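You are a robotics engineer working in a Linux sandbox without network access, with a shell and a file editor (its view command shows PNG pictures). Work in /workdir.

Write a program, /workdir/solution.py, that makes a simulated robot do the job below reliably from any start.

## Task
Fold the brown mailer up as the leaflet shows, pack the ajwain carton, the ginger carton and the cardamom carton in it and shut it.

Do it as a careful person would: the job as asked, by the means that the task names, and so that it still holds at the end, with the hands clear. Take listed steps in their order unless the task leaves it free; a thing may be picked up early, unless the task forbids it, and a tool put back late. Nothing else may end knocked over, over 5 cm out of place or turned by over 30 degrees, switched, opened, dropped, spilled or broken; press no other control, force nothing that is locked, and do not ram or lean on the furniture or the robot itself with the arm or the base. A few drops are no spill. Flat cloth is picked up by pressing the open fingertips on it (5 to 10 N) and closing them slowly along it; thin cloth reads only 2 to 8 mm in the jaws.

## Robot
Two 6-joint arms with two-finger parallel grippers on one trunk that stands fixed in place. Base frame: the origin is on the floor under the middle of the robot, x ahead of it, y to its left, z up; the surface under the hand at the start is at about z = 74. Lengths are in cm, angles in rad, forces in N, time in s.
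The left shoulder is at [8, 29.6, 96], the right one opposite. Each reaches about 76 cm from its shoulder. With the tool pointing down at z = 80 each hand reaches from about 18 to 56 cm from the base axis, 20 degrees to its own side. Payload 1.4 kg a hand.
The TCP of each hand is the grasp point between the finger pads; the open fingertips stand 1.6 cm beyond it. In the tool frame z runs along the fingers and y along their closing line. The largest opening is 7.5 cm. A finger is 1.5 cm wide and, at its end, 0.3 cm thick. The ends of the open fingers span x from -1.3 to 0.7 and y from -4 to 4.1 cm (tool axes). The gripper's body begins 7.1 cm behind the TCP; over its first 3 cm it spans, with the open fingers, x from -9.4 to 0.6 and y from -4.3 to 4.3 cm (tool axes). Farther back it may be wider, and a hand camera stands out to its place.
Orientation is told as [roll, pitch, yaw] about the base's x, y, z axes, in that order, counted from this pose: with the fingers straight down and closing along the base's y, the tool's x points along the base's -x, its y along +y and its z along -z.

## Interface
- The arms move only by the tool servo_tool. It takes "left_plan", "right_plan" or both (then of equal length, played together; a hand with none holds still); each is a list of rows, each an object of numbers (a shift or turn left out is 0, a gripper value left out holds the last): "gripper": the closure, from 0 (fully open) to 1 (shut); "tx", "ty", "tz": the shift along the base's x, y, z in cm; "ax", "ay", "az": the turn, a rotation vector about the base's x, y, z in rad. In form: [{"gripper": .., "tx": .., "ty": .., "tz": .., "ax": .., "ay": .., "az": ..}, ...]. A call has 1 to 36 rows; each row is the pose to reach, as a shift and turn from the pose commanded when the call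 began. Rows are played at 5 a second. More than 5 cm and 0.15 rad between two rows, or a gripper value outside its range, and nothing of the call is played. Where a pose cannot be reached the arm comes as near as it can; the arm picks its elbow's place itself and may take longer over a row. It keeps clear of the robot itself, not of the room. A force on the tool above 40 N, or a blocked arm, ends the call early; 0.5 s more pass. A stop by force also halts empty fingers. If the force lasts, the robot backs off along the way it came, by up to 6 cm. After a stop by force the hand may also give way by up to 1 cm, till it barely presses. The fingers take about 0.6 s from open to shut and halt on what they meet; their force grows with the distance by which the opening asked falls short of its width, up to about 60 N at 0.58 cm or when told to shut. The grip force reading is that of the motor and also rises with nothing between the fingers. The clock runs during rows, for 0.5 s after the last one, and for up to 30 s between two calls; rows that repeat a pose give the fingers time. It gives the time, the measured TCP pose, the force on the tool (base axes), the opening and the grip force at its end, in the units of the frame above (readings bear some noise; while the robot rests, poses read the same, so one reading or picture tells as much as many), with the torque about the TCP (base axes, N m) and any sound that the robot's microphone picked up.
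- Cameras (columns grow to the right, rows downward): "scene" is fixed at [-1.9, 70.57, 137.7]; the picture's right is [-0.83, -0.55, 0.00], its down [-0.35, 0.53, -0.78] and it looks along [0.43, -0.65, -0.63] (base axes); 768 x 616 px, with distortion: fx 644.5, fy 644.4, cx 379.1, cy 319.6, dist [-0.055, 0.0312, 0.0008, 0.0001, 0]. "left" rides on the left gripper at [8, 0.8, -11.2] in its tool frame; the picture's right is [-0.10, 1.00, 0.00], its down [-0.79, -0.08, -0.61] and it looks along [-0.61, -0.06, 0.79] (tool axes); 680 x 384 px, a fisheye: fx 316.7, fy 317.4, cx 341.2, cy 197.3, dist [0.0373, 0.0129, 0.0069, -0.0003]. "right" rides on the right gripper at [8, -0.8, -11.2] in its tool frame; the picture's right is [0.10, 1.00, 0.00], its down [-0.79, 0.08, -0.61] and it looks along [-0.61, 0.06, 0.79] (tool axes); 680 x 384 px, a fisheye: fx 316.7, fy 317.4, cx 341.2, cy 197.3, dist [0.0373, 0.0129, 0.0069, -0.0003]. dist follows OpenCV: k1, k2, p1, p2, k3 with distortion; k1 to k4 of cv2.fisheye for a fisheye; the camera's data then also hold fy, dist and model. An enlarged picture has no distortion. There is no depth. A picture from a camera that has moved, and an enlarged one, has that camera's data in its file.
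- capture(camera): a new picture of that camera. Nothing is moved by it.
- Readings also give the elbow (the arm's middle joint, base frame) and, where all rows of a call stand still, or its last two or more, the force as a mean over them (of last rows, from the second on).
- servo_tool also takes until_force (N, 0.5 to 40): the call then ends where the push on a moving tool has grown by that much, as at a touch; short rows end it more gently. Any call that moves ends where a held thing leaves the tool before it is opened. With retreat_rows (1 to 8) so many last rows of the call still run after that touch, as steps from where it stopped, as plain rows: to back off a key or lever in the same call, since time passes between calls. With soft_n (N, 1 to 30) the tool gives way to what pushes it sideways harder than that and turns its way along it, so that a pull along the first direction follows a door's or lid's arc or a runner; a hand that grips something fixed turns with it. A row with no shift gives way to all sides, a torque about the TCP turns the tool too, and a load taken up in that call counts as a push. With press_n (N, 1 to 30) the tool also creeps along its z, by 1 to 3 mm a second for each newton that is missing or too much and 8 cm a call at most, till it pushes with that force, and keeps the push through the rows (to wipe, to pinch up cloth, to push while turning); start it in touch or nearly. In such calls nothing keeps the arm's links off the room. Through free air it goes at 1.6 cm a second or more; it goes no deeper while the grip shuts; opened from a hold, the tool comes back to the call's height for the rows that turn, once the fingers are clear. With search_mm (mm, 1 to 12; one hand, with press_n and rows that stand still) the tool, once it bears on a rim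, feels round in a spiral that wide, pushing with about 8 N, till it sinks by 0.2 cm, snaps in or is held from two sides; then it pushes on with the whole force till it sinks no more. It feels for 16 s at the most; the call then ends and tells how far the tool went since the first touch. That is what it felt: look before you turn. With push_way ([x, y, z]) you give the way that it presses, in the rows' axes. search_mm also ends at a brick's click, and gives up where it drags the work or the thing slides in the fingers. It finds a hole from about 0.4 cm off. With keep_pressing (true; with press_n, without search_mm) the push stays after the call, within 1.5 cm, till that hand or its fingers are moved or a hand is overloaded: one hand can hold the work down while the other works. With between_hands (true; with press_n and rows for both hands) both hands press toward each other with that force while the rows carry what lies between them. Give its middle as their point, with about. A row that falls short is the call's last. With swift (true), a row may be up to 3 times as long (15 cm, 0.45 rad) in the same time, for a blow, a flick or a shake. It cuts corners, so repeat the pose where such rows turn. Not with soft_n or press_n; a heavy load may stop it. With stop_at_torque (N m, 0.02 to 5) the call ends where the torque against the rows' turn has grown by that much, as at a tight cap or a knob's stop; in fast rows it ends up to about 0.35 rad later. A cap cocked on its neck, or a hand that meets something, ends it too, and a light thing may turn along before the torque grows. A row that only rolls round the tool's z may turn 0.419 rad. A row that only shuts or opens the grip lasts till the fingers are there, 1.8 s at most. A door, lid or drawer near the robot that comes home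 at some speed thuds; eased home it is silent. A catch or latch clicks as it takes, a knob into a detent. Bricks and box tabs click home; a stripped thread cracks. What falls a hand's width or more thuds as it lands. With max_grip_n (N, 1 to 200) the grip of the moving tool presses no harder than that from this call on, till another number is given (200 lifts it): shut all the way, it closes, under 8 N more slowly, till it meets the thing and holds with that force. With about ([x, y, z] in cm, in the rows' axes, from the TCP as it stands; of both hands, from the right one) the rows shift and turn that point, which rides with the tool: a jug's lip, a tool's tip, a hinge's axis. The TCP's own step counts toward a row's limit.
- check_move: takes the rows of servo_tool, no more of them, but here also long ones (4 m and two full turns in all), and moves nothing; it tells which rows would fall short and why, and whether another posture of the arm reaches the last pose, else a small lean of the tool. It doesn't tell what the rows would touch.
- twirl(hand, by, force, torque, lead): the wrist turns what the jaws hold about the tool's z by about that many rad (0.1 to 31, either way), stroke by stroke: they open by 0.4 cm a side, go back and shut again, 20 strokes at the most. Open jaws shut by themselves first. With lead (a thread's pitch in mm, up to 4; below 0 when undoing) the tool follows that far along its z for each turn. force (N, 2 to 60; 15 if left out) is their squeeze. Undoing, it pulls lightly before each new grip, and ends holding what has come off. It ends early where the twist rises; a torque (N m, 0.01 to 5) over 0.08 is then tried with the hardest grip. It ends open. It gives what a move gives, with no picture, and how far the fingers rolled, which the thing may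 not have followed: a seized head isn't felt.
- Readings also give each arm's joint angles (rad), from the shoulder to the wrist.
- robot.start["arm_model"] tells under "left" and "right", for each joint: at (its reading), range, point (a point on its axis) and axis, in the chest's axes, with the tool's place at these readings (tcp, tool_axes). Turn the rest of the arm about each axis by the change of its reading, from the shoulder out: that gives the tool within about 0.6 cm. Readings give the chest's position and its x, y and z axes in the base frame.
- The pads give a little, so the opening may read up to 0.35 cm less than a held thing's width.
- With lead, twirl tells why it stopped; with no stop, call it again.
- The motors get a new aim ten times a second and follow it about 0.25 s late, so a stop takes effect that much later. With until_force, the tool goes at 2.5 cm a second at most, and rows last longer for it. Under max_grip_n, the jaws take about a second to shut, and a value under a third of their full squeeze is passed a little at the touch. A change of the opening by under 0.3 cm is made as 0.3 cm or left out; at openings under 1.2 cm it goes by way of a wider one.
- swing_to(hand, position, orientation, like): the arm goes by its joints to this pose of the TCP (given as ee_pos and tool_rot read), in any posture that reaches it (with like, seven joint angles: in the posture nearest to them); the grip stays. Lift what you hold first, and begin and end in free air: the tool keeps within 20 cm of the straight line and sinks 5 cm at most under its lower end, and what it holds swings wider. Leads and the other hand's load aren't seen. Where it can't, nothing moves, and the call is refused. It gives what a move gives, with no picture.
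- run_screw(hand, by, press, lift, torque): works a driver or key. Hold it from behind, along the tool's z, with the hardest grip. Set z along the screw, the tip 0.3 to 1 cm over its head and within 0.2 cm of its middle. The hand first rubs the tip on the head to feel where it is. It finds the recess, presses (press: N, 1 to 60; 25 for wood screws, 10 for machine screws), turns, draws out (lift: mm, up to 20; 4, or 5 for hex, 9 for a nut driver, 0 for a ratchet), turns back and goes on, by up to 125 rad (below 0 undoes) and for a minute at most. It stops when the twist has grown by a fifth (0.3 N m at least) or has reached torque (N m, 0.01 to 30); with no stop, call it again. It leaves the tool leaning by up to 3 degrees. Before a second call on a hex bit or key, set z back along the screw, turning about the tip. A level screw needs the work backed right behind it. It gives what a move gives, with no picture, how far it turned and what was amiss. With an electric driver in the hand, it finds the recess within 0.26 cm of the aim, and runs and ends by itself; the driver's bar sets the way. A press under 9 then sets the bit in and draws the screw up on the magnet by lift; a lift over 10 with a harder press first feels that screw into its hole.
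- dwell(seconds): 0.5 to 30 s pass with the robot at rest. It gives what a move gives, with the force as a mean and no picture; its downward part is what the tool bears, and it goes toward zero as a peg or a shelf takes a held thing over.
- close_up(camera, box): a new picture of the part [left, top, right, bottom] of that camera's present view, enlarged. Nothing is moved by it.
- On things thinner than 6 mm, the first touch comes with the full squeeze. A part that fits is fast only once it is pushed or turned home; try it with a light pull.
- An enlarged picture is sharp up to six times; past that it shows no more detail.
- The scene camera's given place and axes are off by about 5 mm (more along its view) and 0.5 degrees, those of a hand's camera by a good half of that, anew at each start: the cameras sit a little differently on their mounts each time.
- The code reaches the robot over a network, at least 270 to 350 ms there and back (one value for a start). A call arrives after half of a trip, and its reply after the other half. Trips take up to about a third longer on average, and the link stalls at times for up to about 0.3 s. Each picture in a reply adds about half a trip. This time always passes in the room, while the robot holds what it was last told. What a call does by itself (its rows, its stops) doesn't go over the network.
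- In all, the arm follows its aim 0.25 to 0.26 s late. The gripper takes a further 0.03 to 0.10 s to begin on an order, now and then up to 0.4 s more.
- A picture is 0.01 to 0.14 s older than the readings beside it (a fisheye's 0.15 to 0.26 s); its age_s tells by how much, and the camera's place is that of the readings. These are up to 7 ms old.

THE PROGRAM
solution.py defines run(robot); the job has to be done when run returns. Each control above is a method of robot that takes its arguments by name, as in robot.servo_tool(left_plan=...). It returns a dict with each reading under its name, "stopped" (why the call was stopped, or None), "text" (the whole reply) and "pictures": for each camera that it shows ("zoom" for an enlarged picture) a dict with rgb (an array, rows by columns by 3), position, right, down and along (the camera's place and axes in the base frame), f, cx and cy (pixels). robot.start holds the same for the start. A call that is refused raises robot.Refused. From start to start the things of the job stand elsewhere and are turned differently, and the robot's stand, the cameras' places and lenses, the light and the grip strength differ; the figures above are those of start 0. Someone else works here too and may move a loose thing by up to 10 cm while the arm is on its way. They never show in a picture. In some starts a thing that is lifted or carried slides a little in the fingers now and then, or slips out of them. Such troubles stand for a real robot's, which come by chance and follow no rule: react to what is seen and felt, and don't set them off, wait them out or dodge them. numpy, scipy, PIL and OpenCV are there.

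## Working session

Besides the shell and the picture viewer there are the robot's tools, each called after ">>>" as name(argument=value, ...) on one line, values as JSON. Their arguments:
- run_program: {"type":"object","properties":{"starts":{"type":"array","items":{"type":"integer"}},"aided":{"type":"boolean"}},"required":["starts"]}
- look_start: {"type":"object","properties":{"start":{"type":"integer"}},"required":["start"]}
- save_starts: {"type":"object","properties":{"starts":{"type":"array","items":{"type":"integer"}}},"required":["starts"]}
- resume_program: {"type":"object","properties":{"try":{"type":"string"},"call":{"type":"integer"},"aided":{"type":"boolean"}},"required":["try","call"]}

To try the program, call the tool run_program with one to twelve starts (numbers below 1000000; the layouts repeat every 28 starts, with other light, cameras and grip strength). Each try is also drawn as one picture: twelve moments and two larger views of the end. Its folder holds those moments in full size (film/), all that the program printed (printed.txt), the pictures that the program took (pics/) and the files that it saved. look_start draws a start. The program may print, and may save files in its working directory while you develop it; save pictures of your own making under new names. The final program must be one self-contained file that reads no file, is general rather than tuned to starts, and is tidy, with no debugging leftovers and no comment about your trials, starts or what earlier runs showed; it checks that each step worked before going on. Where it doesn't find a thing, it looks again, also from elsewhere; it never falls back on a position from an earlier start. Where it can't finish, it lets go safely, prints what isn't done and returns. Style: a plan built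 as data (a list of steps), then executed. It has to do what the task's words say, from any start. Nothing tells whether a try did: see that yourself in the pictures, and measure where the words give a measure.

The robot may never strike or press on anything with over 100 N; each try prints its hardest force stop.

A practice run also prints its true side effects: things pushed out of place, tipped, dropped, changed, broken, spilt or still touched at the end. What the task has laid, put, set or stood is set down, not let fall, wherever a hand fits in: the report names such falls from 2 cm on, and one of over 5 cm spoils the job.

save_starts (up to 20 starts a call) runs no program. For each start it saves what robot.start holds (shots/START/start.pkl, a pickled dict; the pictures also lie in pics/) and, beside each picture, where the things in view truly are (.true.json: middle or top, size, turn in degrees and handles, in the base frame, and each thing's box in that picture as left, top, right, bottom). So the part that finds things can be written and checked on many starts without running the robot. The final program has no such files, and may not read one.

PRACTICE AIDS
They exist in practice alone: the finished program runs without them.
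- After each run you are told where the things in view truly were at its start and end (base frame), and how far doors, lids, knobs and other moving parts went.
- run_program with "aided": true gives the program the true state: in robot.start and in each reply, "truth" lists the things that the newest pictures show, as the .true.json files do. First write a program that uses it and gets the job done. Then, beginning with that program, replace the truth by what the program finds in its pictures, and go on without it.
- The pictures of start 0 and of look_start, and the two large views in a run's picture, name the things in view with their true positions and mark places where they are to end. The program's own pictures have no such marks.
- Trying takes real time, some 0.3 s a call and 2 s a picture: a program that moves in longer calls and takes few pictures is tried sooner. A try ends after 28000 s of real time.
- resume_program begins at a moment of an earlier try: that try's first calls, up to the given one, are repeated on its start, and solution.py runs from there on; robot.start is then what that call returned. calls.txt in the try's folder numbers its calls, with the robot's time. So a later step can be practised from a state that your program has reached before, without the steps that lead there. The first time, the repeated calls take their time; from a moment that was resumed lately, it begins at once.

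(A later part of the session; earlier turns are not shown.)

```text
truly, parts that move: brown mailer right back ear turns from 90 (shut) to 0 (open) degrees: 0 at the start, -38 to 157.4 on the way, 89.5 at the end; brown mailer left inner wall turns from 90 (shut) to 0 (open) degrees: 0 at the start, 0 to 109.5 on the way, 88.1 at the end; brown mailer left wall top turns from 90 (shut) to 0 (open) degrees: 0 at the start, 0 to 98.4 on the way, 91.3 at the end; brown mailer left outer wall turns from 90 (shut) to 0 (open) degrees: -0 at the start, -0 to 90.3 on the way, 89.6 at the end; brown mailer right lid wing turns from 90 (shut) to 0 (open) degrees: 0 at the start, 0 to 152.9 on the way, 91.2 at the end; brown mailer right outer wall turns from 90 (shut) to 0 (open) degrees: -0 at the start, -0 to 90.4 on the way, 89.6 at the end; brown mailer right wall top turns from 90 (shut) to 0 (open) degrees: 0 at the start, 0 to 98.3 on the way, 91 at the end; brown mailer left front ear turns from 90 (shut) to 0 (open) degrees: -0 at the start, -46.5 to 155.7 on the way, 89.5 at the end
The mailer is folded, packed and shut.

start 231: the program ran to its end; ended at 1353 s after 633 calls; force stops 0; side effects: none; picture: runs/123_start231/film.png
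truly, at the start (base frame, cm): brown mailer middle [31.0, -8.3, 74.1], turned -69.0 degrees; ajwain carton middle [25.1, 23.6, 74.8], turned -93.0 degrees; brown mailer inside top [31.4, -8.1, 74.3], turned -69.0 degrees; ginger carton middle [47.1, 31.1, 74.8], turned -130.0 degrees; cardamom carton middle [24.6, -34.7, 74.8], turned -76.0 degrees; brown mailer front wall middle [22.4, -11.6, 74.1], turned to -0.0 degrees (shut 90.0, open 0.0); brown mailer right outer wall middle [35.9, -20.8, 74.1], turned to -0.0 degrees (shut 90.0, open 0.0); brown mailer back wall middle [39.7, -4.9, 74.1], turned to -0.0 degrees (shut 90.0, open 0.0); brown mailer right front ear middle [26.8, -22.8, 74.1], turned to -0.0 degrees (shut 90.0, open 0.0); brown mailer left inner wall middle [23.2, 11.7, 74.1], turned to 0.0 degrees (shut 90.0, open 0.0); brown mailer left wall top middle [24.7, 8.0, 74.1], turned to 0.0 degrees (shut 90.0, open 0.0); brown mailer left back ear middle [35.2, 6.3, 74.1], turned to 0.0 degrees (shut 90.0, open 0.0); brown mailer right back ear middle [43.9, -16.1, 74.1], turned to 0.0 degrees (shut 90.0, open 0.0); brown mailer left outer wall middle [26.1, 4.3, 74.1], turned to -0.0 degrees (shut 90.0, open 0.0); brown mailer right wall top middle [37.4, -24.6, 74.1], turned to 0.0 degrees (shut 90.0, open 0.0); brown mailer left front ear middle [18.1, -0.4, 74.1], turned to -0.0 degrees (shut 90.0, open 0.0)
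truly, at the end (base frame, cm): brown mailer right wall top middle [39.9, -9.9, 81.4], turned to 90.7 degrees (shut 90.0, open 0.0); brown mailer left wall top middle [40.0, 9.2, 81.4], turned to 93.2 degrees (shut 90.0, open 0.0); brown mailer right outer wall middle [39.9, -10.2, 77.8], turned to 89.6 degrees (shut 90.0, open 0.0); brown mailer left outer wall middle [40.0, 9.5, 77.8], turned to 89.6 degrees (shut 90.0, open 0.0); brown mailer right lid wing middle [40.1, -9.0, 78.5], turned to 91.0 degrees (shut 90.0, open 0.0); brown mailer right inner wall middle [39.9, -9.5, 77.8], turned to 88.7 degrees (shut 90.0, open 0.0); brown mailer left lid wing middle [40.2, 8.4, 78.5], turned to 89.6 degrees (shut 90.0, open 0.0); brown mailer left inner wall middle [40.0, 8.8, 77.8], turned to 86.3 degrees (shut 90.0, open 0.0); brown mailer lid middle [40.0, -0.3, 81.2], turned to 91.4 degrees (shut 90.0, open 0.0); brown mailer back wall middle [45.5, -0.4, 77.8], turned to 91.0 degrees (shut 90.0, open 0.0); brown mailer front wall middle [34.3, -0.3, 77.8], turned to 89.4 degrees (shut 90.0, open 0.0); leaflet middle [76.9, -13.6, 87.3], turned -87.0 degrees
truly, parts that move: brown mailer front wall turns from 90 (shut) to 0 (open) degrees: -0 at the start, -0 to 156.9 on the way, 89.4 at the end; brown mailer right outer wall turns from 90 (shut) to 0 (open) degrees: -0 at the start, -0 to 90.4 on the way, 89.6 at the end; brown mailer back wall turns from 90 (shut) to 0 (open) degrees: -0 at the start, -0 to 158.5 on the way, 91 at the end; brown mailer right front ear turns from 90 (shut) to 0 (open) degrees: -0 at the start, -64.4 to 157.3 on the way, 89.5 at the end; brown mailer left inner wall turns from 90 (shut) to 0 (open) degrees: 0 at the start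, 0 to 104.2 on the way, 86.3 at the end; brown mailer left wall top turns from 90 (shut) to 0 (open) degrees: 0 at the start, 0 to 99.1 on the way, 93.2 at the end; brown mailer left back ear turns from 90 (shut) to 0 (open) degrees: 0 at the start, -69.3 to 151.2 on the way, 89.5 at the end; brown mailer right back ear turns from 90 (shut) to 0 (open) degrees: 0 at the start, -69.3 to 158.4 on the way, 89.5 at the end
The mailer is folded, packed and shut.

start 232: the program ran to its end; ended at 1254 s after 586 calls; force stops 1, the hardest at 40 N; side effects: none; picture: runs/123_start232/film.png
truly, at the start (base frame, cm): brown mailer middle [43.4, 8.6, 74.1], turned -155.0 degrees; ajwain carton middle [39.2, 32.3, 74.8], turned -171.0 degrees; brown mailer inside top [43.5, 8.2, 74.3], turned -155.0 degrees; ginger carton middle [27.1, 25.6, 74.8], turned -125.0 degrees; cardamom carton middle [46.1, -36.9, 74.8], turned -54.0 degrees; brown mailer right inner wall middle [23.9, -0.3, 74.1], turned to 0.0 degrees (shut 90.0, open 0.0); brown mailer right wall top middle [27.5, 1.3, 74.1], turned to 0.0 degrees (shut 90.0, open 0.0); brown mailer right outer wall middle [31.1, 3.0, 74.1], turned to -0.0 degrees (shut 90.0, open 0.0); brown mailer right back ear middle [36.3, -4.7, 74.1], turned to 0.0 degrees (shut 90.0, open 0.0); brown mailer right front ear middle [28.6, 11.9, 74.1], turned to -0.0 degrees (shut 90.0, open 0.0); brown mailer right lid wing middle [40.7, -12.9, 74.1], turned to 0.0 degrees (shut 90.0, open 0.0); brown mailer back wall middle [47.3, 0.1, 74.1], turned to -0.0 degrees (shut 90.0, open 0.0); brown mailer front wall middle [39.5, 17.0, 74.1], turned to 0.0 degrees (shut 90.0, open 0.0); brown mailer lid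 middle [51.1, -8.2, 74.1], turned to -0.0 degrees (shut 90.0, open 0.0); brown mailer left front ear middle [50.5, 21.9, 74.1], turned to -0.0 degrees (shut 90.0, open 0.0); brown mailer tuck flap middle [54.7, -16.1, 74.1], turned to -0.0 degrees (shut 90.0, open 0.0)
truly, at the end (base frame, cm): brown mailer right wall top middle [38.9, -9.2, 81.5], turned to 90.0 degrees (shut 90.0, open 0.0); brown mailer left wall top middle [39.8, 9.8, 81.4], turned to 91.1 degrees (shut 90.0, open 0.0); brown mailer right outer wall middle [38.8, -9.5, 77.8], turned to 89.6 degrees (shut 90.0, open 0.0); brown mailer left outer wall middle [39.8, 10.2, 77.8], turned to 89.6 degrees (shut 90.0, open 0.0); brown mailer right lid wing middle [39.1, -8.4, 78.5], turned to 90.4 degrees (shut 90.0, open 0.0); brown mailer left lid wing middle [40.0, 9.0, 78.5], turned to 89.2 degrees (shut 90.0, open 0.0); brown mailer right inner wall middle [38.9, -8.8, 77.9], turned to 89.4 degrees (shut 90.0, open 0.0); brown mailer left inner wall middle [39.8, 9.5, 77.8], turned to 88.4 degrees (shut 90.0, open 0.0); brown mailer lid middle [39.4, 0.3, 81.2], turned to 91.5 degrees (shut 90.0, open 0.0); brown mailer back wall middle [44.9, 0.0, 77.8], turned to 90.9 degrees (shut 90.0, open 0.0); brown mailer tuck flap middle [34.0, 0.6, 77.7], turned to 88.1 degrees (shut 90.0, open 0.0); brown mailer front wall middle [33.7, 0.6, 77.8], turned to 89.4 degrees (shut 90.0, open 0.0)
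truly, parts that move: brown mailer right inner wall turns from 90 (shut) to 0 (open) degrees: 0 at the start, 0 to 110.8 on the way, 89.4 at the end; brown mailer right wall top turns from 90 (shut) to 0 (open) degrees: 0 at the start, 0 to 99.4 on the way, 90 at the end; brown mailer right outer wall turns from 90 (shut) to 0 (open) degrees: -0 at the start, -0 to 90.3 on the way, 89.6 at the end; brown mailer right back ear turns from 90 (shut) to 0 (open) degrees: 0 at the start, -67.8 to 153 on the way, 89.5 at the end; brown mailer right front ear turns from 90 (shut) to 0 (open) degrees: -0 at the start, -44.7 to 161.8 on the way, 89.5 at the end; brown mailer right lid wing turns from 90 (shut) to 0 (open) degrees: 0 at the start, 0 to 151.7 on the way, 90.4 at the end; brown mailer back wall turns from 90 (shut) to 0 (open) degrees: -0 at the start, -0 to 158.1 on the way, 90.9 at the end; brown mailer front wall turns from 90 (shut) to 0 (open) degrees: 0 at the start, 0 to 151.3 on the way, 89.4 at the end
The mailer is folded, packed and shut.

start 233: the program ran to its end; ended at 1360 s after 623 calls; force stops 0; side effects: none; picture: runs/123_start233/film.png
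truly, at the start (base frame, cm): brown mailer middle [47.6, 14.9, 74.1], turned -170.0 degrees; ajwain carton middle [34.2, 37.9, 74.8], turned -82.0 degrees; brown mailer inside top [47.7, 14.5, 74.3], turned -170.0 degrees; ginger carton middle [52.1, 39.7, 74.8], turned 172.0 degrees; cardamom carton middle [52.1, -26.5, 74.8], turned 143.0 degrees; brown mailer right front ear middle [34.2, 21.9, 74.1], turned to -0.0 degrees (shut 90.0, open 0.0); brown mailer right back ear middle [37.3, 3.9, 74.1], turned to 0.0 degrees (shut 90.0, open 0.0); brown mailer right inner wall middle [26.5, 11.3, 74.1], turned to 0.0 degrees (shut 90.0, open 0.0); brown mailer right outer wall middle [34.3, 12.6, 74.1], turned to -0.0 degrees (shut 90.0, open 0.0); brown mailer right lid wing middle [39.5, -5.1, 74.1], turned to 0.0 degrees (shut 90.0, open 0.0); brown mailer right wall top middle [30.4, 12.0, 74.1], turned to 0.0 degrees (shut 90.0, open 0.0); brown mailer front wall middle [46.0, 24.1, 74.1], turned to 0.0 degrees (shut 90.0, open 0.0); brown mailer back wall middle [49.2, 5.7, 74.1], turned to -0.0 degrees (shut 90.0, open 0.0); brown mailer lid middle [50.7, -3.3, 74.1], turned to -0.0 degrees (shut 90.0, open 0.0); brown mailer left front ear middle [57.9, 26.0, 74.1], turned to -0.0 degrees (shut 90.0, open 0.0); brown mailer tuck flap middle [52.2, -11.9, 74.1], turned to -0.0 degrees (shut 90.0, open 0.0)
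truly, at the end (base frame, cm): brown mailer right wall top middle [41.2, -10.8, 81.5], turned to 90.2 degrees (shut 90.0, open 0.0); brown mailer left wall top middle [42.1, 8.2, 81.4], turned to 90.9 degrees (shut 90.0, open 0.0); brown mailer right outer wall middle [41.2, -11.2, 77.8], turned to 89.6 degrees (shut 90.0, open 0.0); brown mailer right lid wing middle [41.5, -10.0, 78.5], turned to 89.5 degrees (shut 90.0, open 0.0); brown mailer right inner wall middle [41.3, -10.4, 77.9], turned to 89.2 degrees (shut 90.0, open 0.0); brown mailer left outer wall middle [42.1, 8.5, 77.8], turned to 89.6 degrees (shut 90.0, open 0.0); brown mailer left lid wing middle [42.3, 7.4, 78.5], turned to 90.0 degrees (shut 90.0, open 0.0); brown mailer left inner wall middle [42.1, 7.8, 77.8], turned to 88.5 degrees (shut 90.0, open 0.0); brown mailer lid middle [41.7, -1.3, 81.2], turned to 91.4 degrees (shut 90.0, open 0.0); brown mailer back wall middle [47.2, -1.6, 77.8], turned to 91.0 degrees (shut 90.0, open 0.0); brown mailer front wall middle [36.0, -1.1, 77.8], turned to 89.4 degrees (shut 90.0, open 0.0)
truly, parts that move: brown mailer right front ear turns from 90 (shut) to 0 (open) degrees: -0 at the start, -49.5 to 157.7 on the way, 89.5 at the end; brown mailer right back ear turns from 90 (shut) to 0 (open) degrees: 0 at the start, -59.8 to 155.9 on the way, 89.5 at the end; brown mailer right inner wall turns from 90 (shut) to 0 (open) degrees: 0 at the start, 0 to 109.4 on the way, 89.2 at the end; brown mailer right outer wall turns from 90 (shut) to 0 (open) degrees: -0 at the start, -0 to 90.3 on the way, 89.6 at the end; brown mailer right lid wing turns from 90 (shut) to 0 (open) degrees: 0 at the start, 0 to 150.2 on the way, 89.5 at the end; brown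 mailer right wall top turns from 90 (shut) to 0 (open) degrees: 0 at the start, 0 to 99.4 on the way, 90.2 at the end; brown mailer front wall turns from 90 (shut) to 0 (open) degrees: 0 at the start, 0 to 152.6 on the way, 89.4 at the end; brown mailer back wall turns from 90 (shut) to 0 (open) degrees: -0 at the start, -0 to 155.5 on the way, 91 at the end
The mailer is folded, packed and shut.
```

```bash
cd /workdir; ls runs/123_start226/pics/*.png | tail -22 | xargs -n1 basename | tr '\n' ' '; echo; ls runs/123_start225/pics/*.png | tail -64 | xargs -n1 basename | tr '\n' ' '; echo; sed -n 40,143p runs/123_start226/calls.txt | awk '{printf "%s:%s:%s ",$1,$2,substr($4,1,3)}'
```

```text
069_left.png 074_left.png 075_scene.png 078_left.png 093_left.png 094_right.png 098_left.png 102_left.png 103_scene.png 106_left.png 120_left.png 121_right.png 125_left.png 128_left.png 129_scene.png 132_left.png 146_left.png 147_right.png 151_left.png 154_left.png 155_scene.png 158_left.png 
335_right.png 337_left.png 338_right.png 358_left.png 359_right.png 378_left.png 379_right.png 390_left.png 391_right.png 419_left.png 420_right.png 448_left.png 449_right.png 453_left.png 462_left.png 464_left.png 473_left.png 474_right.png 477_left.png 486_left.png 488_left.png 496_left.png 497_right.png 507_right.png 516_right.png 518_right.png 528_left.png 529_right.png 531_left.png 532_right.png 534_left.png 535_right.png 551_left.png 552_right.png 554_left.png 555_right.png 559_left.png 560_right.png 562_left.png 563_right.png 579_left.png 580_right.png 582_left.png 583_right.png 599_left.png 600_right.png 602_left.png 603_right.png 621_left.png 622_right.png 624_left.png 625_right.png 662_left.png 663_right.png 665_left.png 666_right.png 679_left.png 680_right.png 682_left.png 683_right.png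 698_left.png 699_right.png 701_left.png 702_right.png 
40:61.3:che 41:63.8:ser 42:67.1:ser 43:68.8:ser 44:69.2:che 45:72.1:ser 46:72.6:cap 47:73.4:che 48:76.1:ser 49:76.5:cap 50:77.2:che 51:79.8:ser 52:83.0:ser 53:84.7:ser 54:85.1:che 55:88.2:ser 56:88.6:cap 57:89.5:che 58:90.0:che 59:92.7:ser 60:93.1:cap 61:93.7:cap 62:94.4:che 63:96.9:ser 64:97.3:cap 65:98.1:che 66:98.5:che 67:103.5:ser 68:104.8:ser 69:106.5:ser 70:107.8:ser 71:114.3:ser 72:115.8:ser 73:123.1:ser 74:124.6:ser 75:127.7:ser 76:128.2:cap 77:128.8:cap 78:129.9:che 79:133.9:ser 80:134.4:cap 81:135.1:che 82:137.3:ser 83:137.7:cap 84:138.3:cap 85:139.0:che 86:140.9:ser 87:141.3:cap 88:142.1:che 89:142.5:che 90:144.8:ser 91:146.1:ser 92:147.9:ser 93:149.1:ser 94:151.9:ser 95:153.5:ser 96:157.6:ser 97:159.2:ser 98:162.3:ser 99:162.7:cap 100:163.3:cap 101:164.4:che 102:168.3:ser 103:168.7:cap 104:169.5:che 105:171.4:ser 106:171.8:cap 107:172.3:cap 108:172.9:che 109:175.1:ser 110:175.5:cap 111:176.3:che 112:176.8:che 113:179.3:ser 114:181.0:ser 115:182.3:ser 116:184.4:ser 117:186.4:ser 118:187.9:ser 119:192.2:ser 120:193.7:ser 121:196.8:ser 122:197.2:cap 123:197.7:cap 124:198.8:che 125:202.8:ser 126:203.2:cap 127:203.9:che 128:205.8:ser 129:206.3:cap 130:207.0:cap 131:207.7:che 132:209.8:ser 133:210.3:cap 134:211.1:che 135:211.5:che 136:214.0:ser 137:215.4:ser 138:217.0:ser 139:218.3:ser 140:222.2:ser 141:223.7:ser 142:227.8:ser 143:229.4:ser 
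```

View /workdir/runs/123_start226/film.png

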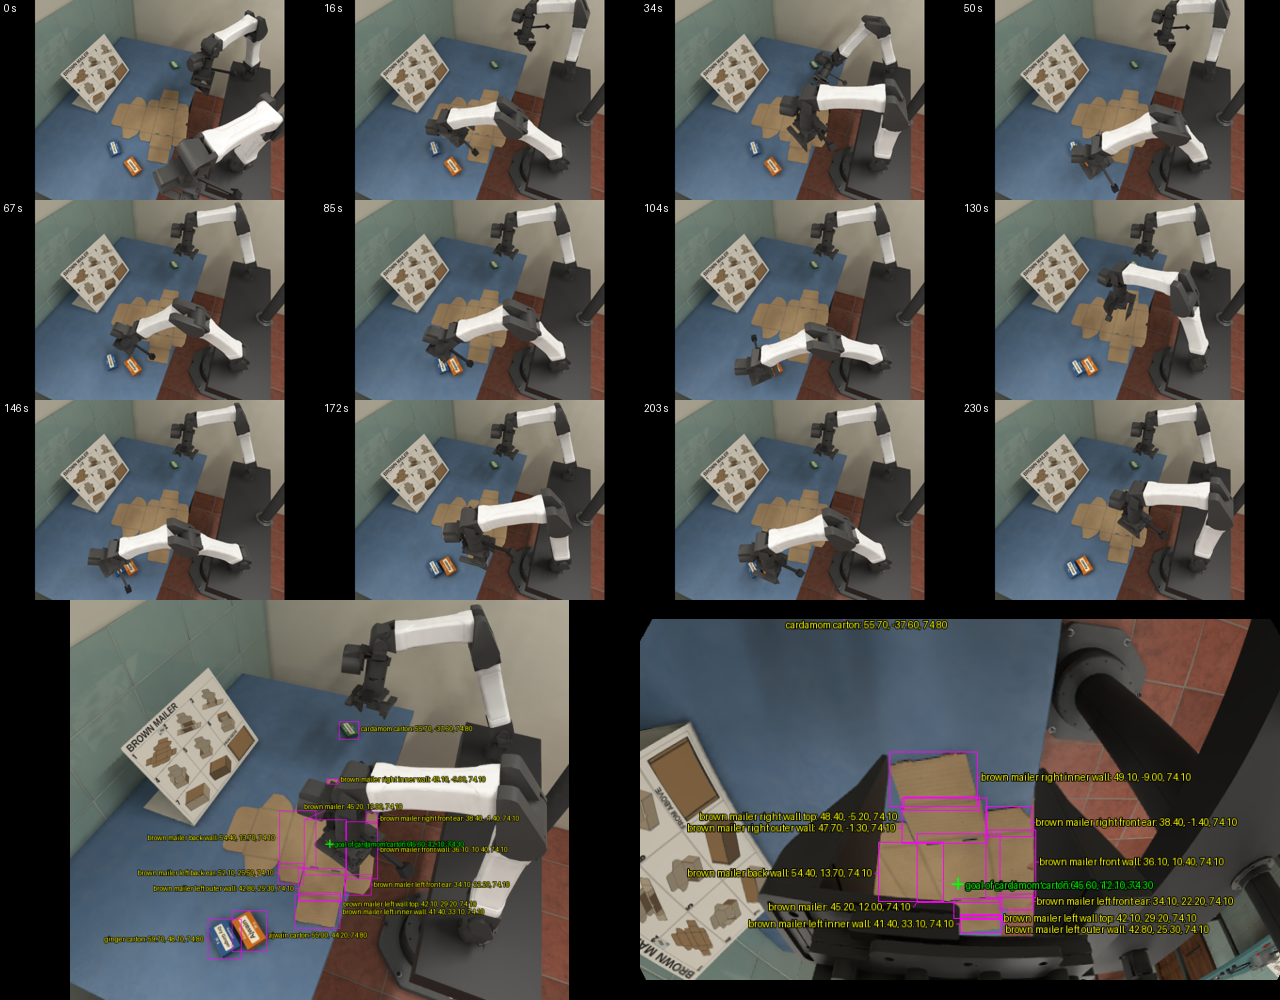

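```bash
cd /workdir; ls; wc -l src/*.py; cmp solution.py tmp/final_d.py && echo same; cat src/job.py | sed -n 1,420p
```

```text
__pycache__
dry.py
dryall.sh
exp
fin.py
last.sh
lg.sh
mk.py
mk.sh
pics
runs
shots
sm.sh
solution.py
src
st.sh
start0
tmp
  285 src/base.py
  116 src/dev.py
    1 src/exp.py
  883 src/job.py
   11 src/main.py
  108 src/model.py
   62 src/plan.py
  257 src/vision.py
 1723 total
same


# ---- The job ----
class Frame:
    """Axes to work in; they may be a mirror image, so that one motion serves both sides."""
    def __init__(self, origin, *axes):
        self.origin, self.A = origin, np.column_stack(axes)

    def p(self, *a): return self.origin + self.A @ vec(*a)
    def d(self, *a): return self.A @ vec(*a)
    def of(self, p): return (p - self.origin) @ self.A
    def tool(self, z, x): return tool(self.d(*z), self.d(*x))

    def way(self, p, R, gap=None, f=(0, 0, 0), off=TIP): return Way(self.p(*p), R, gap, self.d(*f), off)


def crease(box, name, toward=(-1, 0, 0)):
    """The frame of a crease: out along the unfolded panel, along the crease, and the way the panel folds."""
    parent, at, way, _ = PANELS[name]
    R = box.panels()[0][NAMES.index(parent)]
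    out = R @ vec(*way, 0)
    along = np.cross(R[:, 2], out)
    return Frame(box.point(parent, *at), out, along * np.sign(along @ toward), R[:, 2])


def stance(hand, inward=0, forward=0, yaw=0):
    """Fingers down, then pointing inward and forward by these angles; yaw swings the camera to the hand's own side."""
    s = SIDE[hand]
    return tool((tand(forward), -s * tand(inward), -1), (-cosd(yaw), s * sind(yaw), 0))


def pad(R, side, gap, x=0.0):
    """The end of the pad that lies toward side, in the tool frame."""
    return TIP + (x, np.sign(R[:, 1] @ side) * gap / 2, 0)


# Tool poses for the survey: ahead of and beside the blank, height, and the stance.
SURVEY = [(-4, 24, 22, 0, 0, 0), (-4, 14, 20, 10, 0, 70), (4, 20, 13, 0, -10, 100), (0, 0, 12, 25, -8, 85),
          (6, 16, 10, 35, 0, 25), (-7, 14, 9, 50, 20, 10), (-6, 3, 14, 0, 15, 0), (-2, 8, 16, 15, 20, -30)]
# Tool places and stances from which the hands search the table.
SWEEP = [(41, 24, 4, 0, 85), (31, 33, 0, 0, 0), (36, 30, 0, 0, -55), (28, 32, 0, -20, 20), (40, 36, 0, 10, 40)]
HOME = 40, 0, -90            # where the box is folded, its front toward the robot; farther on if the table begins late
LEAN = 17                    # the tool's lean toward the robot that fits it between the box's walls
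SHORT_OF = 1.0               # how far short of its middle a carton is taken, so that the gripper clears the lid


class Hands:
    """Moves that serve all parts of the job."""
    def __init__(self, robot):
        self.bot = Bot(robot)
        self.arm = self.bot.arm
        self.box, self.home, self.cartons, self.views, self.load = None, vec(*HOME), {}, [], None

    def go(self, hand, *ways, **options): self.bot.move({hand: list(ways)}, **options)

    def wait(self, seconds): self.bot.robot.dwell(seconds=seconds)

    def post(self, hand, ahead=0):
        """Where a hand waits, and looks at the mailer."""
        return self.eased(hand, Way((self.home[0] + 1 + ahead, 24 * SIDE[hand], TABLE + 19), stance(hand, 4, 0, 85), GAPE))

    def perch(self, hand):
        """From where a hand sees the raised lid."""
        return Way((self.home[0] - 1, 19 * SIDE[hand], TABLE + 31), stance(hand, 14, 10, 85), GAPE)

    def side(self, hand):
        """The box's axes as seen from this hand's side: outward, toward the lid, and up."""
        R = spin(self.box['yaw'])
        return Frame(self.box.origin, -SIDE[hand] * R[:, 0], R[:, 1], UP)

    def park(self, hands=HANDS): self.bot.move({h: [Way((34, 36 * SIDE[h], TABLE + 22), stance(h, yaw=30), GAPE)] for h in hands})

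    def eased(self, hand, way):
        """The waypoint, with the tool leaning away from the shoulder as far as the arm needs to reach it."""
        axis = unit(np.cross(way.p - (6, 30 * SIDE[hand], 0), UP))
        for lean in range(0, 50, 4):
            leaning = way.but(R=turn(axis * np.radians(lean)) @ way.R)
            if self.arm[hand].reaches(leaning): return leaning
        return way

    def settle(self, hand, way, within=0.15, rounds=3):
        """Brings the tool to the waypoint, making up for what the readings say it falls short."""
        arm, extra = self.arm[hand], np.zeros(3)
        for _ in range(rounds):
            miss = way.p - arm.tip()
            if norm(miss) < within: break
            extra += 0.8 * miss
            self.go(hand, way.but(extra), hold=1)

    def squeeze(self, hand, way, force, width):
        """Shuts the jaws with this force; says whether they came to about this width."""
        for _ in range(4):
            self.go(hand, way, hold=4, max_grip_n=force)
            if self.arm[hand].width < width + 0.15: break
        trace(self, f'squeezed {self.arm[hand].width}')
        return abs(self.arm[hand].width - width) < 0.5

    def withdraw(self):
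        """Each hand lets go, backs out along its fingers, and goes aside on the robot's side of the work."""
        for hand, arm in self.arm.items():
            try:
                if self.load and self.load[0] == hand: self.put_back()
                p, R = arm.pose()
                free = Way(p + R @ TIP, R, min(arm.width + 1, GAPE))
                self.go(hand, free, hold=2, max_grip_n=200)
                if SIDE[hand] * p[1] > 20 and p[2] > TABLE + 15: continue
                back = free.but(UP * 2 - R[:, 2] * 7)
                high = Way((31, back.p[1], max(back.p[2], TABLE + 18)), stance(hand, 10, 0, 20))
                self.go(hand, *[w for w in (back, high) if arm.reaches(w)], high.but(p=vec(32, 28 * SIDE[hand], TABLE + 20)))
            except Trouble as why:
                print(f'The {hand} hand did not get clear: {why}')


class Eyes(Hands):
    """Finds the mailer and the cartons, and each arm's true kinematics."""
    def survey(self):
        """Finds the blank, and shows it to both hand cameras from many sides."""
        start = self.bot.robot.start['pictures']
        self.park()
        before = self.bot.photo('scene')
        first = [self.bot.photo(h) for h in HANDS]
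        box, score = spot_blank([before] + first + [View(start['scene'])] * (self.box is None))
        if score < 0.5: raise Trouble('the blank is not in view')
        self.box = box = fit([before], box, dict(x=3, y=3, yaw=6), reaches=(24, 12, 6, 3))[0]
        middle, views = box.point('base', 0, 4), []
        for hand in HANDS:
            s, arm = SIDE[hand], self.arm[hand]
            for ahead, beside, height, *angles in SURVEY:
                p = np.clip(middle[0] + ahead, 32, 48), s * np.clip(s * middle[1] + beside, -2, 32), TABLE + height
                way = Way(p, stance(hand, *angles), GAPE)
                if arm.reaches(way):
                    self.go(hand, way, hold=1)
                    views.append(self.bot.photo(hand))
            self.park()
        after = self.bot.photo('scene')
        gain, loss = likeness([after], box) - likeness([before], box)
        log('  survey', gain, loss, likeness([before], box))
        if loss - gain > 0.04 * likeness([before], box)[0]: raise Trouble('the blank was moved during the survey')
        self.box = self.calibrate(views, box)
        self.home[0] = np.clip(table_edge(after) + 8.5, HOME[0], HOME[0] + 4)
        for name in CARTONS:
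            found = find_carton(after, name)
            if found is not None: self.cartons[name] = found

    def calibrate(self, views, box):
        """Fits each arm's kinematics and camera mount, and the blank's pose, so that all views of the blank agree."""
        seen = []
        for v in views:
            _, (shift,), (edges,), solution = fit([v], box, {}, play=(2.0, 0.08), reaches=(40, 30, 20, 12, 8, 4, 3))
            scale = np.repeat((2.0, 0.08), 3)
            spread = np.linalg.inv(solution.jac.T @ solution.jac) * np.outer(scale, scale) + np.diag(np.repeat((0.08, 0.003), 3) ** 2)
            if edges.found.sum() > 60: seen.append((v, v.moved(shift), np.linalg.cholesky(np.linalg.inv(spread)).T))
        prior = np.r_[.02, .02, .02, .06, .03, .04, 1.2, .5, .3, .006, .015, .005, .3, .3, .3, .005, .005, .005]
        scale = np.r_[1.0, 1.0, 0.8, prior, prior]

        def misses(y):
            x = y * scale
            Q, out = spin(x[2]), []
            part = dict(zip(HANDS, x[3:].reshape(2, -1)))
            chain = {h: self.arm[h].told.adjusted(part[h]) for h in HANDS}
            for v, fitted, weight in seen:
                at, axes = v.placed(chain[v.hand].fk(v.q), part[v.hand][12:])
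                at = Q.T @ (at - box.origin - (*x[:2], 0)) + box.origin
                m = weight @ np.r_[at - fitted.at, rotvec((axes @ Q).T @ fitted.axes)]
                out.append(m / (1 + (m @ m) / 30) ** 0.25)
            return np.r_[np.concatenate(out), y]
        solution = least_squares(misses, np.zeros(len(scale)), max_nfev=30)
        x = solution.x * scale
        log('  calib', np.round(norm(solution.fun[:-len(scale)].reshape(-1, 6), axis=1)).astype(int))
        for h, part in zip(HANDS, x[3:].reshape(2, -1)):
            arm = self.arm[h]
            arm.true, arm.mount = arm.told.adjusted(part), part[12:]
            p, R = arm.true.fk(arm.goal)
            arm.aim = Way(p + R @ TIP, R, arm.aim.gap)
        return box.changed(dict(x=x[0], y=x[1], yaw=x[2]))

    def look(self, expected=()):
        """Both hands look at the mailer, for its pose and its creases; some should now stand as expected."""
        views, expected = [], dict(expected)
        ears = [name.split()[:2] for name in expected if name.endswith('ear') and len(expected) == 1]
        rounds = [{h: self.perch(h) for h in HANDS}] * ('lid' in expected)
        rounds += [{h: self.post(h, 11 if wall == 'front' else -10)} for h, wall in ears]
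        for places in rounds + [{h: self.post(h) for h in HANDS}]:
            self.bot.move({h: [way] for h, way in places.items()}, hold=1)
            views += map(self.bot.photo, places)
        keep(self, views, expected)
        self.views, self.box = views, assess(views, self.box.but(expected), list(expected))
        card, table = likeness(views, self.box)
        report(self, card, table)
        if card < 4000 or table > 0.15 * card: raise Trouble('the mailer does not look as it should')

    def spot(self, name):
        """Where a carton lies, roughly: from the scene camera, or else as the hands sweep the table."""
        def views():
            yield self.bot.photo('scene')
            for x, y, *angles in SWEEP:
                self.bot.move({h: [Way((x, y * SIDE[h], TABLE + 21), stance(h, *angles), GAPE)] for h in HANDS}, hold=1)
                yield from map(self.bot.photo, HANDS)
        for view in views():
            found = find_carton(view, name)
            if found is not None: return found
        raise Trouble(f'the {name} carton is not in view')


class Packer(Eyes):
    """Handles the cartons."""
    @staticmethod
    def hand_for(pose): return 'left' if pose[1] > 0 else 'right'

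    @staticmethod
    def lying(way): return vec(*way.p[:2], atand(way.R[1, 0], way.R[0, 0]))

    def grips(self, hand, pose, leans=(LEAN, 8, 0, -8, -16, 26, 35)):
        """The ways in which the open jaws can stand round a carton that lies on the table."""
        along = spin(pose[2])[:, 0]
        along *= np.sign(along[:2] @ (pose[:2] - (6, 30 * SIDE[hand])))
        for lean in leans:
            for d in (along, -along):
                way = Way(vec(*pose[:2], TABLE + 0.25 + abs(lean) / 80) - SHORT_OF * d, tool(tand(lean) * d - UP, -d), GAPE)
                if all(self.arm[hand].reaches(way.but(UP * z), 0.1) for z in (0, 7)): yield way

    def astride(self, hand, name, *leans):
        """The first of these that the robot can get to, with a little room to spare; or None."""
        for way in self.grips(hand, self.cartons[name], *leans):
            if self.bot.allows(hand, way.but(UP * 3.5), way.but((-0.7, 0, -0.3)), way.but((-0.7, 0, 3.5))): return way

    def seek(self, name):
        """Finds a carton from close by, from several sides if need be; returns the hand that saw it."""
        for again in (False, True):
            if again or name not in self.cartons: self.cartons[name] = self.spot(name)
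            pose = self.cartons[name]
            if self.box['front'] > 60 and self.in_box(pose): raise Trouble(f'the {name} carton lies amiss in the box')
            hand = self.hand_for(pose)
            turns = [grip.R for grip in self.grips(hand, pose, [LEAN])][:1] + [stance(hand, yaw=yaw) for yaw in (70, 0, 110, -60)]
            for R in turns:
                ways = (Way(vec(*pose[:2], TABLE + z) + unit(R[:, 0] * (1, 1, 0)) * back, R, GAPE)
                        for back, z in ((7, 7), (2, 9), (15, 10), (24, 12)))
                paths = ((self.eased(hand, way.but(UP * 4)), way) for way in ways if self.arm[hand].reaches(way))
                path = next((path for path in paths if self.bot.allows(hand, *path, path[1].but((-1, 0, 0)))), None)
                if not path: continue
                self.go(hand, *path, hold=1)
                found = find_carton(self.bot.photo(hand), name)
                report_carton(self, name, found)
                if found is not None:
                    self.cartons[name] = found
                    return hand if norm(found[:2] - pose[:2]) < 4 else self.seek(name)
        raise Trouble(f'the {name} carton is not to be made out')

    def draw_in(self, hand, name):
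        """A fingertip on top of a carton that the jaws cannot get at draws it to where they can."""
        pose = self.cartons[name]
        top = vec(*pose[:2], TABLE + CARTONS[name][2] + 0.2)
        pull = unit(vec(42, np.clip(abs(pose[1]), 30, 44) * SIDE[hand], top[2]) - top)
        above = (self.eased(hand, Way(top + UP * 6, stance(hand, 0, *angles), 0)) for angles in ((0, 0), (-10, 85), (-25, 85), (-25, -70)))
        way = next((w.but(p=top) for w in above if self.bot.allows(hand, w, w.but(p=top - (0.5, 0, 1.5)), w.but(p=top + 7 * pull))), None)
        if not way: raise Trouble(f'the {name} carton is out of reach')
        self.go(hand, way.but(UP * 6), way.but(UP * 1.5))
        self.go(hand, way, way.but(f=-6 * UP), way.but(f=2.5 * pull - 6 * UP), way.but(7 * pull, f=2.5 * pull - 6 * UP), step=1.2, hold=1)
        self.go(hand, way.but(7 * pull), way.but(7 * pull + 6 * UP))
        pose[:2] += 7 * pull[:2]

    def in_jaws(self, hand, name, bottom):
        """Where the held carton is, from the fingertips; None if the camera cannot make it out."""
        if abs(self.arm[hand].width - CARTONS[name][1]) > 0.5: raise Trouble(f'the {name} carton is not in the jaws')
        tip = self.arm[hand].tip()
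        found = find_carton(self.bot.photo(hand), name, tip[2] - bottom)
        log('  in jaws', None if found is None else np.r_[found[:2] - tip[:2], found[2]], self.arm[hand].width)
        return None if found is None else vec(*found[:2] - tip[:2], 0) @ self.arm[hand].pose()[1]

    def pick(self, hand, name, way):
        """Takes a carton gently and lifts it a little; returns the fingertips' height over its bottom, and its place in the jaws."""
        self.go(hand, way.but(UP * 3.5))
        self.settle(hand, way.but(UP * 3.5), rounds=1)
        self.go(hand, way, step=1.5, hold=1)
        self.settle(hand, way, 0.25, 1)
        held = self.squeeze(hand, self.arm[hand].aim.but(gap=0), 8, CARTONS[name][1] - 0.05)
        bottom = self.arm[hand].tip()[2] - TABLE
        if not held or bottom > 1.2: raise Trouble(f'the jaws missed the {name} carton')
        self.load = hand, name, way
        self.go(hand, way.but(UP * 2, gap=0), step=1.5, hold=1, carrying=True)
        return bottom, self.in_jaws(hand, name, bottom)

    def put(self, hand, name, way, room):
        """Sets the held carton down at the waypoint, opens the jaws by so much, and rises."""
        self.go(hand, way.but(UP * 2.5, gap=0), step=2, hold=1, carrying=True)
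        self.settle(hand, way.but(UP * 2.5, gap=0), rounds=2)
        way = self.arm[hand].aim.but(UP * -2.5)
        self.go(hand, way.but(f=-1.0 * UP), step=0.8, hold=2)
        trace(self, 'put')
        self.load, way = None, way.but(gap=CARTONS[name][1] + room)
        self.go(hand, way, hold=3, max_grip_n=200)
        self.go(hand, way.but(UP * 3), step=1.5)

    def put_back(self):
        """A carton that is still in the jaws goes back to where it was taken."""
        (hand, name, way), self.load = self.load, None
        if abs(self.arm[hand].width - CARTONS[name][1]) > 0.5: return
        aim = self.arm[hand].aim
        if abs(aim.p[1] - self.box['y']) < 16: self.leave_box(hand)
        self.go(hand, way.but(UP * 5, gap=0), step=2.5, carrying=True)
        self.put(hand, name, way, 2)

    def free_spots(self, hand, name):
        """Places at this hand's side, best first: on bare table, clear of the folding and of the other cartons."""
        self.go(hand, Way((33, 42 * SIDE[hand], TABLE + 20), stance(hand, 0, -8, 0), GAPE), hold=1)
        views = [self.bot.photo(camera) for camera in (hand, 'scene')]
        patch = np.stack(np.meshgrid(np.arange(-5.5, 6), np.arange(-4, 5), [TABLE]), -1).reshape(-1, 3)
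        others = [pose for other, pose in self.cartons.items() if other != name]

        def cost(spot):
            bare = np.any([is_table(v.colour(v.pixel(patch + (*spot, 0)))) for v in views], 0).mean()
            crowd = sum(max(0, 12 - norm(pose[:2] - spot)) for pose in others)
            return 30 * (1 - bare) + 4 * crowd + abs(abs(spot[1]) - 46) + abs(spot[0] - 38) / 4
        return sorted(((x, y * SIDE[hand]) for x in range(36, 56, 2) for y in (43, 46, 49)), key=cost)

    def clear(self, name):
        """Sets a carton aside, unless it lies clear of the folding and ready to be taken; returns the hand and the grip for it."""
        for _ in range(6):
            hand = self.seek(name)
            pose = self.cartons[name]
            way = (abs(pose[1]) > 41.5 or norm(pose[:2] - self.home[:2]) > 42) and self.astride(hand, name, [LEAN])
            if way: return hand, way
            if not self.astride(hand, name):
                self.draw_in(hand, name)
                continue
            spots = self.free_spots(hand, name)
            way = self.seek(name) == hand and self.astride(hand, name)
            if not way: continue
            up = way.but(UP * 3.5, gap=0)
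            out = self.eased(hand, up.but((np.clip(33 - up.p[0], 0, 12), 0, 0)))
            ends = (Way((*spot, TABLE + 4), spin(a - self.lying(way)[2]) @ way.R, 0)
                    for spot in spots for a in (180, 135, 225, 90, 270, 45, -45, 0))
            there = next((w for w in ends if self.arm[hand].reaches(w, 0.1) and any(self.grips(hand, self.lying(w), [LEAN]))
                          and self.bot.allows(hand, up, out, w, w.but(UP * -4))), None)
            if not there: break
            bottom, _ = self.pick(hand, name, way)
            self.go(hand, up, out, there, step=2.5, carrying=True)
            self.put(hand, name, there.but(UP * (bottom - 4)), 2)
            self.cartons[name] = self.lying(there)
        raise Trouble(f'the {name} carton does not get to a free place')

    def set_aside(self, name):
        for other in set(CARTONS) - set(self.cartons): self.cartons[other] = self.spot(other)
        self.clear(name)

    def within(self, u, z, gap, roll=0, lean=LEAN, v=-0.1 - SHORT_OF):
        """The tool in the box, its jaws closing along it; roll points the fingers toward the end."""
        F = Frame(self.box.origin, *spin(self.box['yaw']).T)
        return F.way((u, v, z), turn(F.d(0, -np.radians(roll), 0)) @ F.tool((0, tand(lean), -1), (0, -1, 0)), gap)

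    def doorway(self, hand, gap):
        """The way in, from this hand's side and over the front corner."""
        return [self.within(-u * SIDE[hand], z, gap, v=-4.6) for u, z in ((22, 11), (8, 11.5))]

    def leave_box(self, hand):
        aim = self.arm[hand].aim
        self.go(hand, aim.but(spin(self.box['yaw']) @ (0, -1.5, TABLE + 9 - aim.p[2])), *self.doorway(hand, None)[::-1])

    def make_room(self):
        """The jaws go down between the two cartons in the box, and part them for the third."""
        hand = self.hand_for(self.cartons['cardamom'])
        way = lambda z, gap=0: self.within(-0.15, z, gap, lean=26, v=1.2)
        self.go(hand, *self.doorway(hand, 0), self.within(0, 10, 0), way(3.5), hold=1)
        self.settle(hand, way(3.5), rounds=2)
        low = self.arm[hand].aim.but(UP * -2.5)
        self.go(hand, low, step=1.2, hold=1)
        if self.arm[hand].tip()[2] > TABLE + 1.7: raise Trouble('the fingers did not get between the cartons')
        self.go(hand, *[low.but(gap=gap) for gap in np.linspace(1, 5, 10)], hold=4)
        trace(self, 'parted')
        self.go(hand, low.but(gap=3), low.but(UP * 3, gap=3), step=1.5)
        self.leave_box(hand)

    def in_box(self, pose): return (np.abs((pose[:2] - self.box.origin[:2]) @ spin(self.box['yaw'])[:2, :2]) < (9, 5)).all()

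    def packed(self, name):
        """Whether a view of the last look shows the carton in the box."""
        seen = (find_carton(view, name, TABLE + CARD) for view in self.views)
        return any(pose is not None and self.in_box(pose) for pose in seen)

    def pack(self, name, u):
        """Sets a carton down in the box, so far along it; the gripper leans away from the nearer end wall."""
        if self.packed(name): return
        for last in (False, False, True):
            hand, way = self.clear(name)
            bottom, seat = self.pick(hand, name, way)
            door = self.doorway(hand, 0)
            self.go(hand, way.but(UP * 3.5, gap=0), door[0].but(UP * -7), door[0], step=2.5, hold=1, carrying=True)
            now = self.in_jaws(hand, name, bottom)
            if last or now is None or (abs(now[0] + SHORT_OF) < 0.9 and (seat is None or norm(now - seat) < 0.6)): break
            self.put_back()
        roll = 2.5 * u
        there = self.within(u, CARD + bottom + CARTONS[name][1] / 2 * sind(abs(roll)), 0, roll)
        self.go(hand, door[1], there.but(UP * 9.5), step=2.5, carrying=True)
        self.put(hand, name, there, 0.35)
        self.leave_box(hand)
        for expected in ({}, {'lid': self.box['lid']}):
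            self.look(expected)
            if self.packed(name): return
        raise Trouble(f'the {name} carton is not to be seen in the box')

    def toward_end(self, hand, name):
        """Where a packed carton lies, and how far it reaches toward this hand's end of the box, as the other hand last saw it."""
        length, width = CARTONS[name][:2]
        for view in [view for view in self.views[::-1] if view.hand != hand]:
            shift, = fit([view], self.box, {}, play=(0.4, 0.01), reaches=(5, 3))[1]
            pose = find_carton(view.moved(shift), name, TABLE + CARD)
            if pose is None or not self.in_box(pose): continue
            out, v, _ = self.side(hand).of(vec(*pose[:2], TABLE))
            askew = abs(wrap(pose[2] - self.box['yaw'] - 90, 180))
            log(f'  {name} at {out:.2f},{v:.2f} askew {askew:.0f}')
            return out, v, out + (width * cosd(askew) + length * sind(askew)) / 2
        raise Trouble(f'the {name} carton is not to be seen at its end of the box')


class Folder(Packer):
    """Folds the mailer."""
    def drag(self, goal, spots, posture, force):
        """Two fingertips press on the card at their spots, and pull the box to the goal with this force."""
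        by = {k: goal[k] - self.box[k] for k in ('x', 'y', 'yaw')}
        stages = [self.box.changed({k: d * t for k, d in by.items()}) for t in np.linspace(0, 1, 9)]
```

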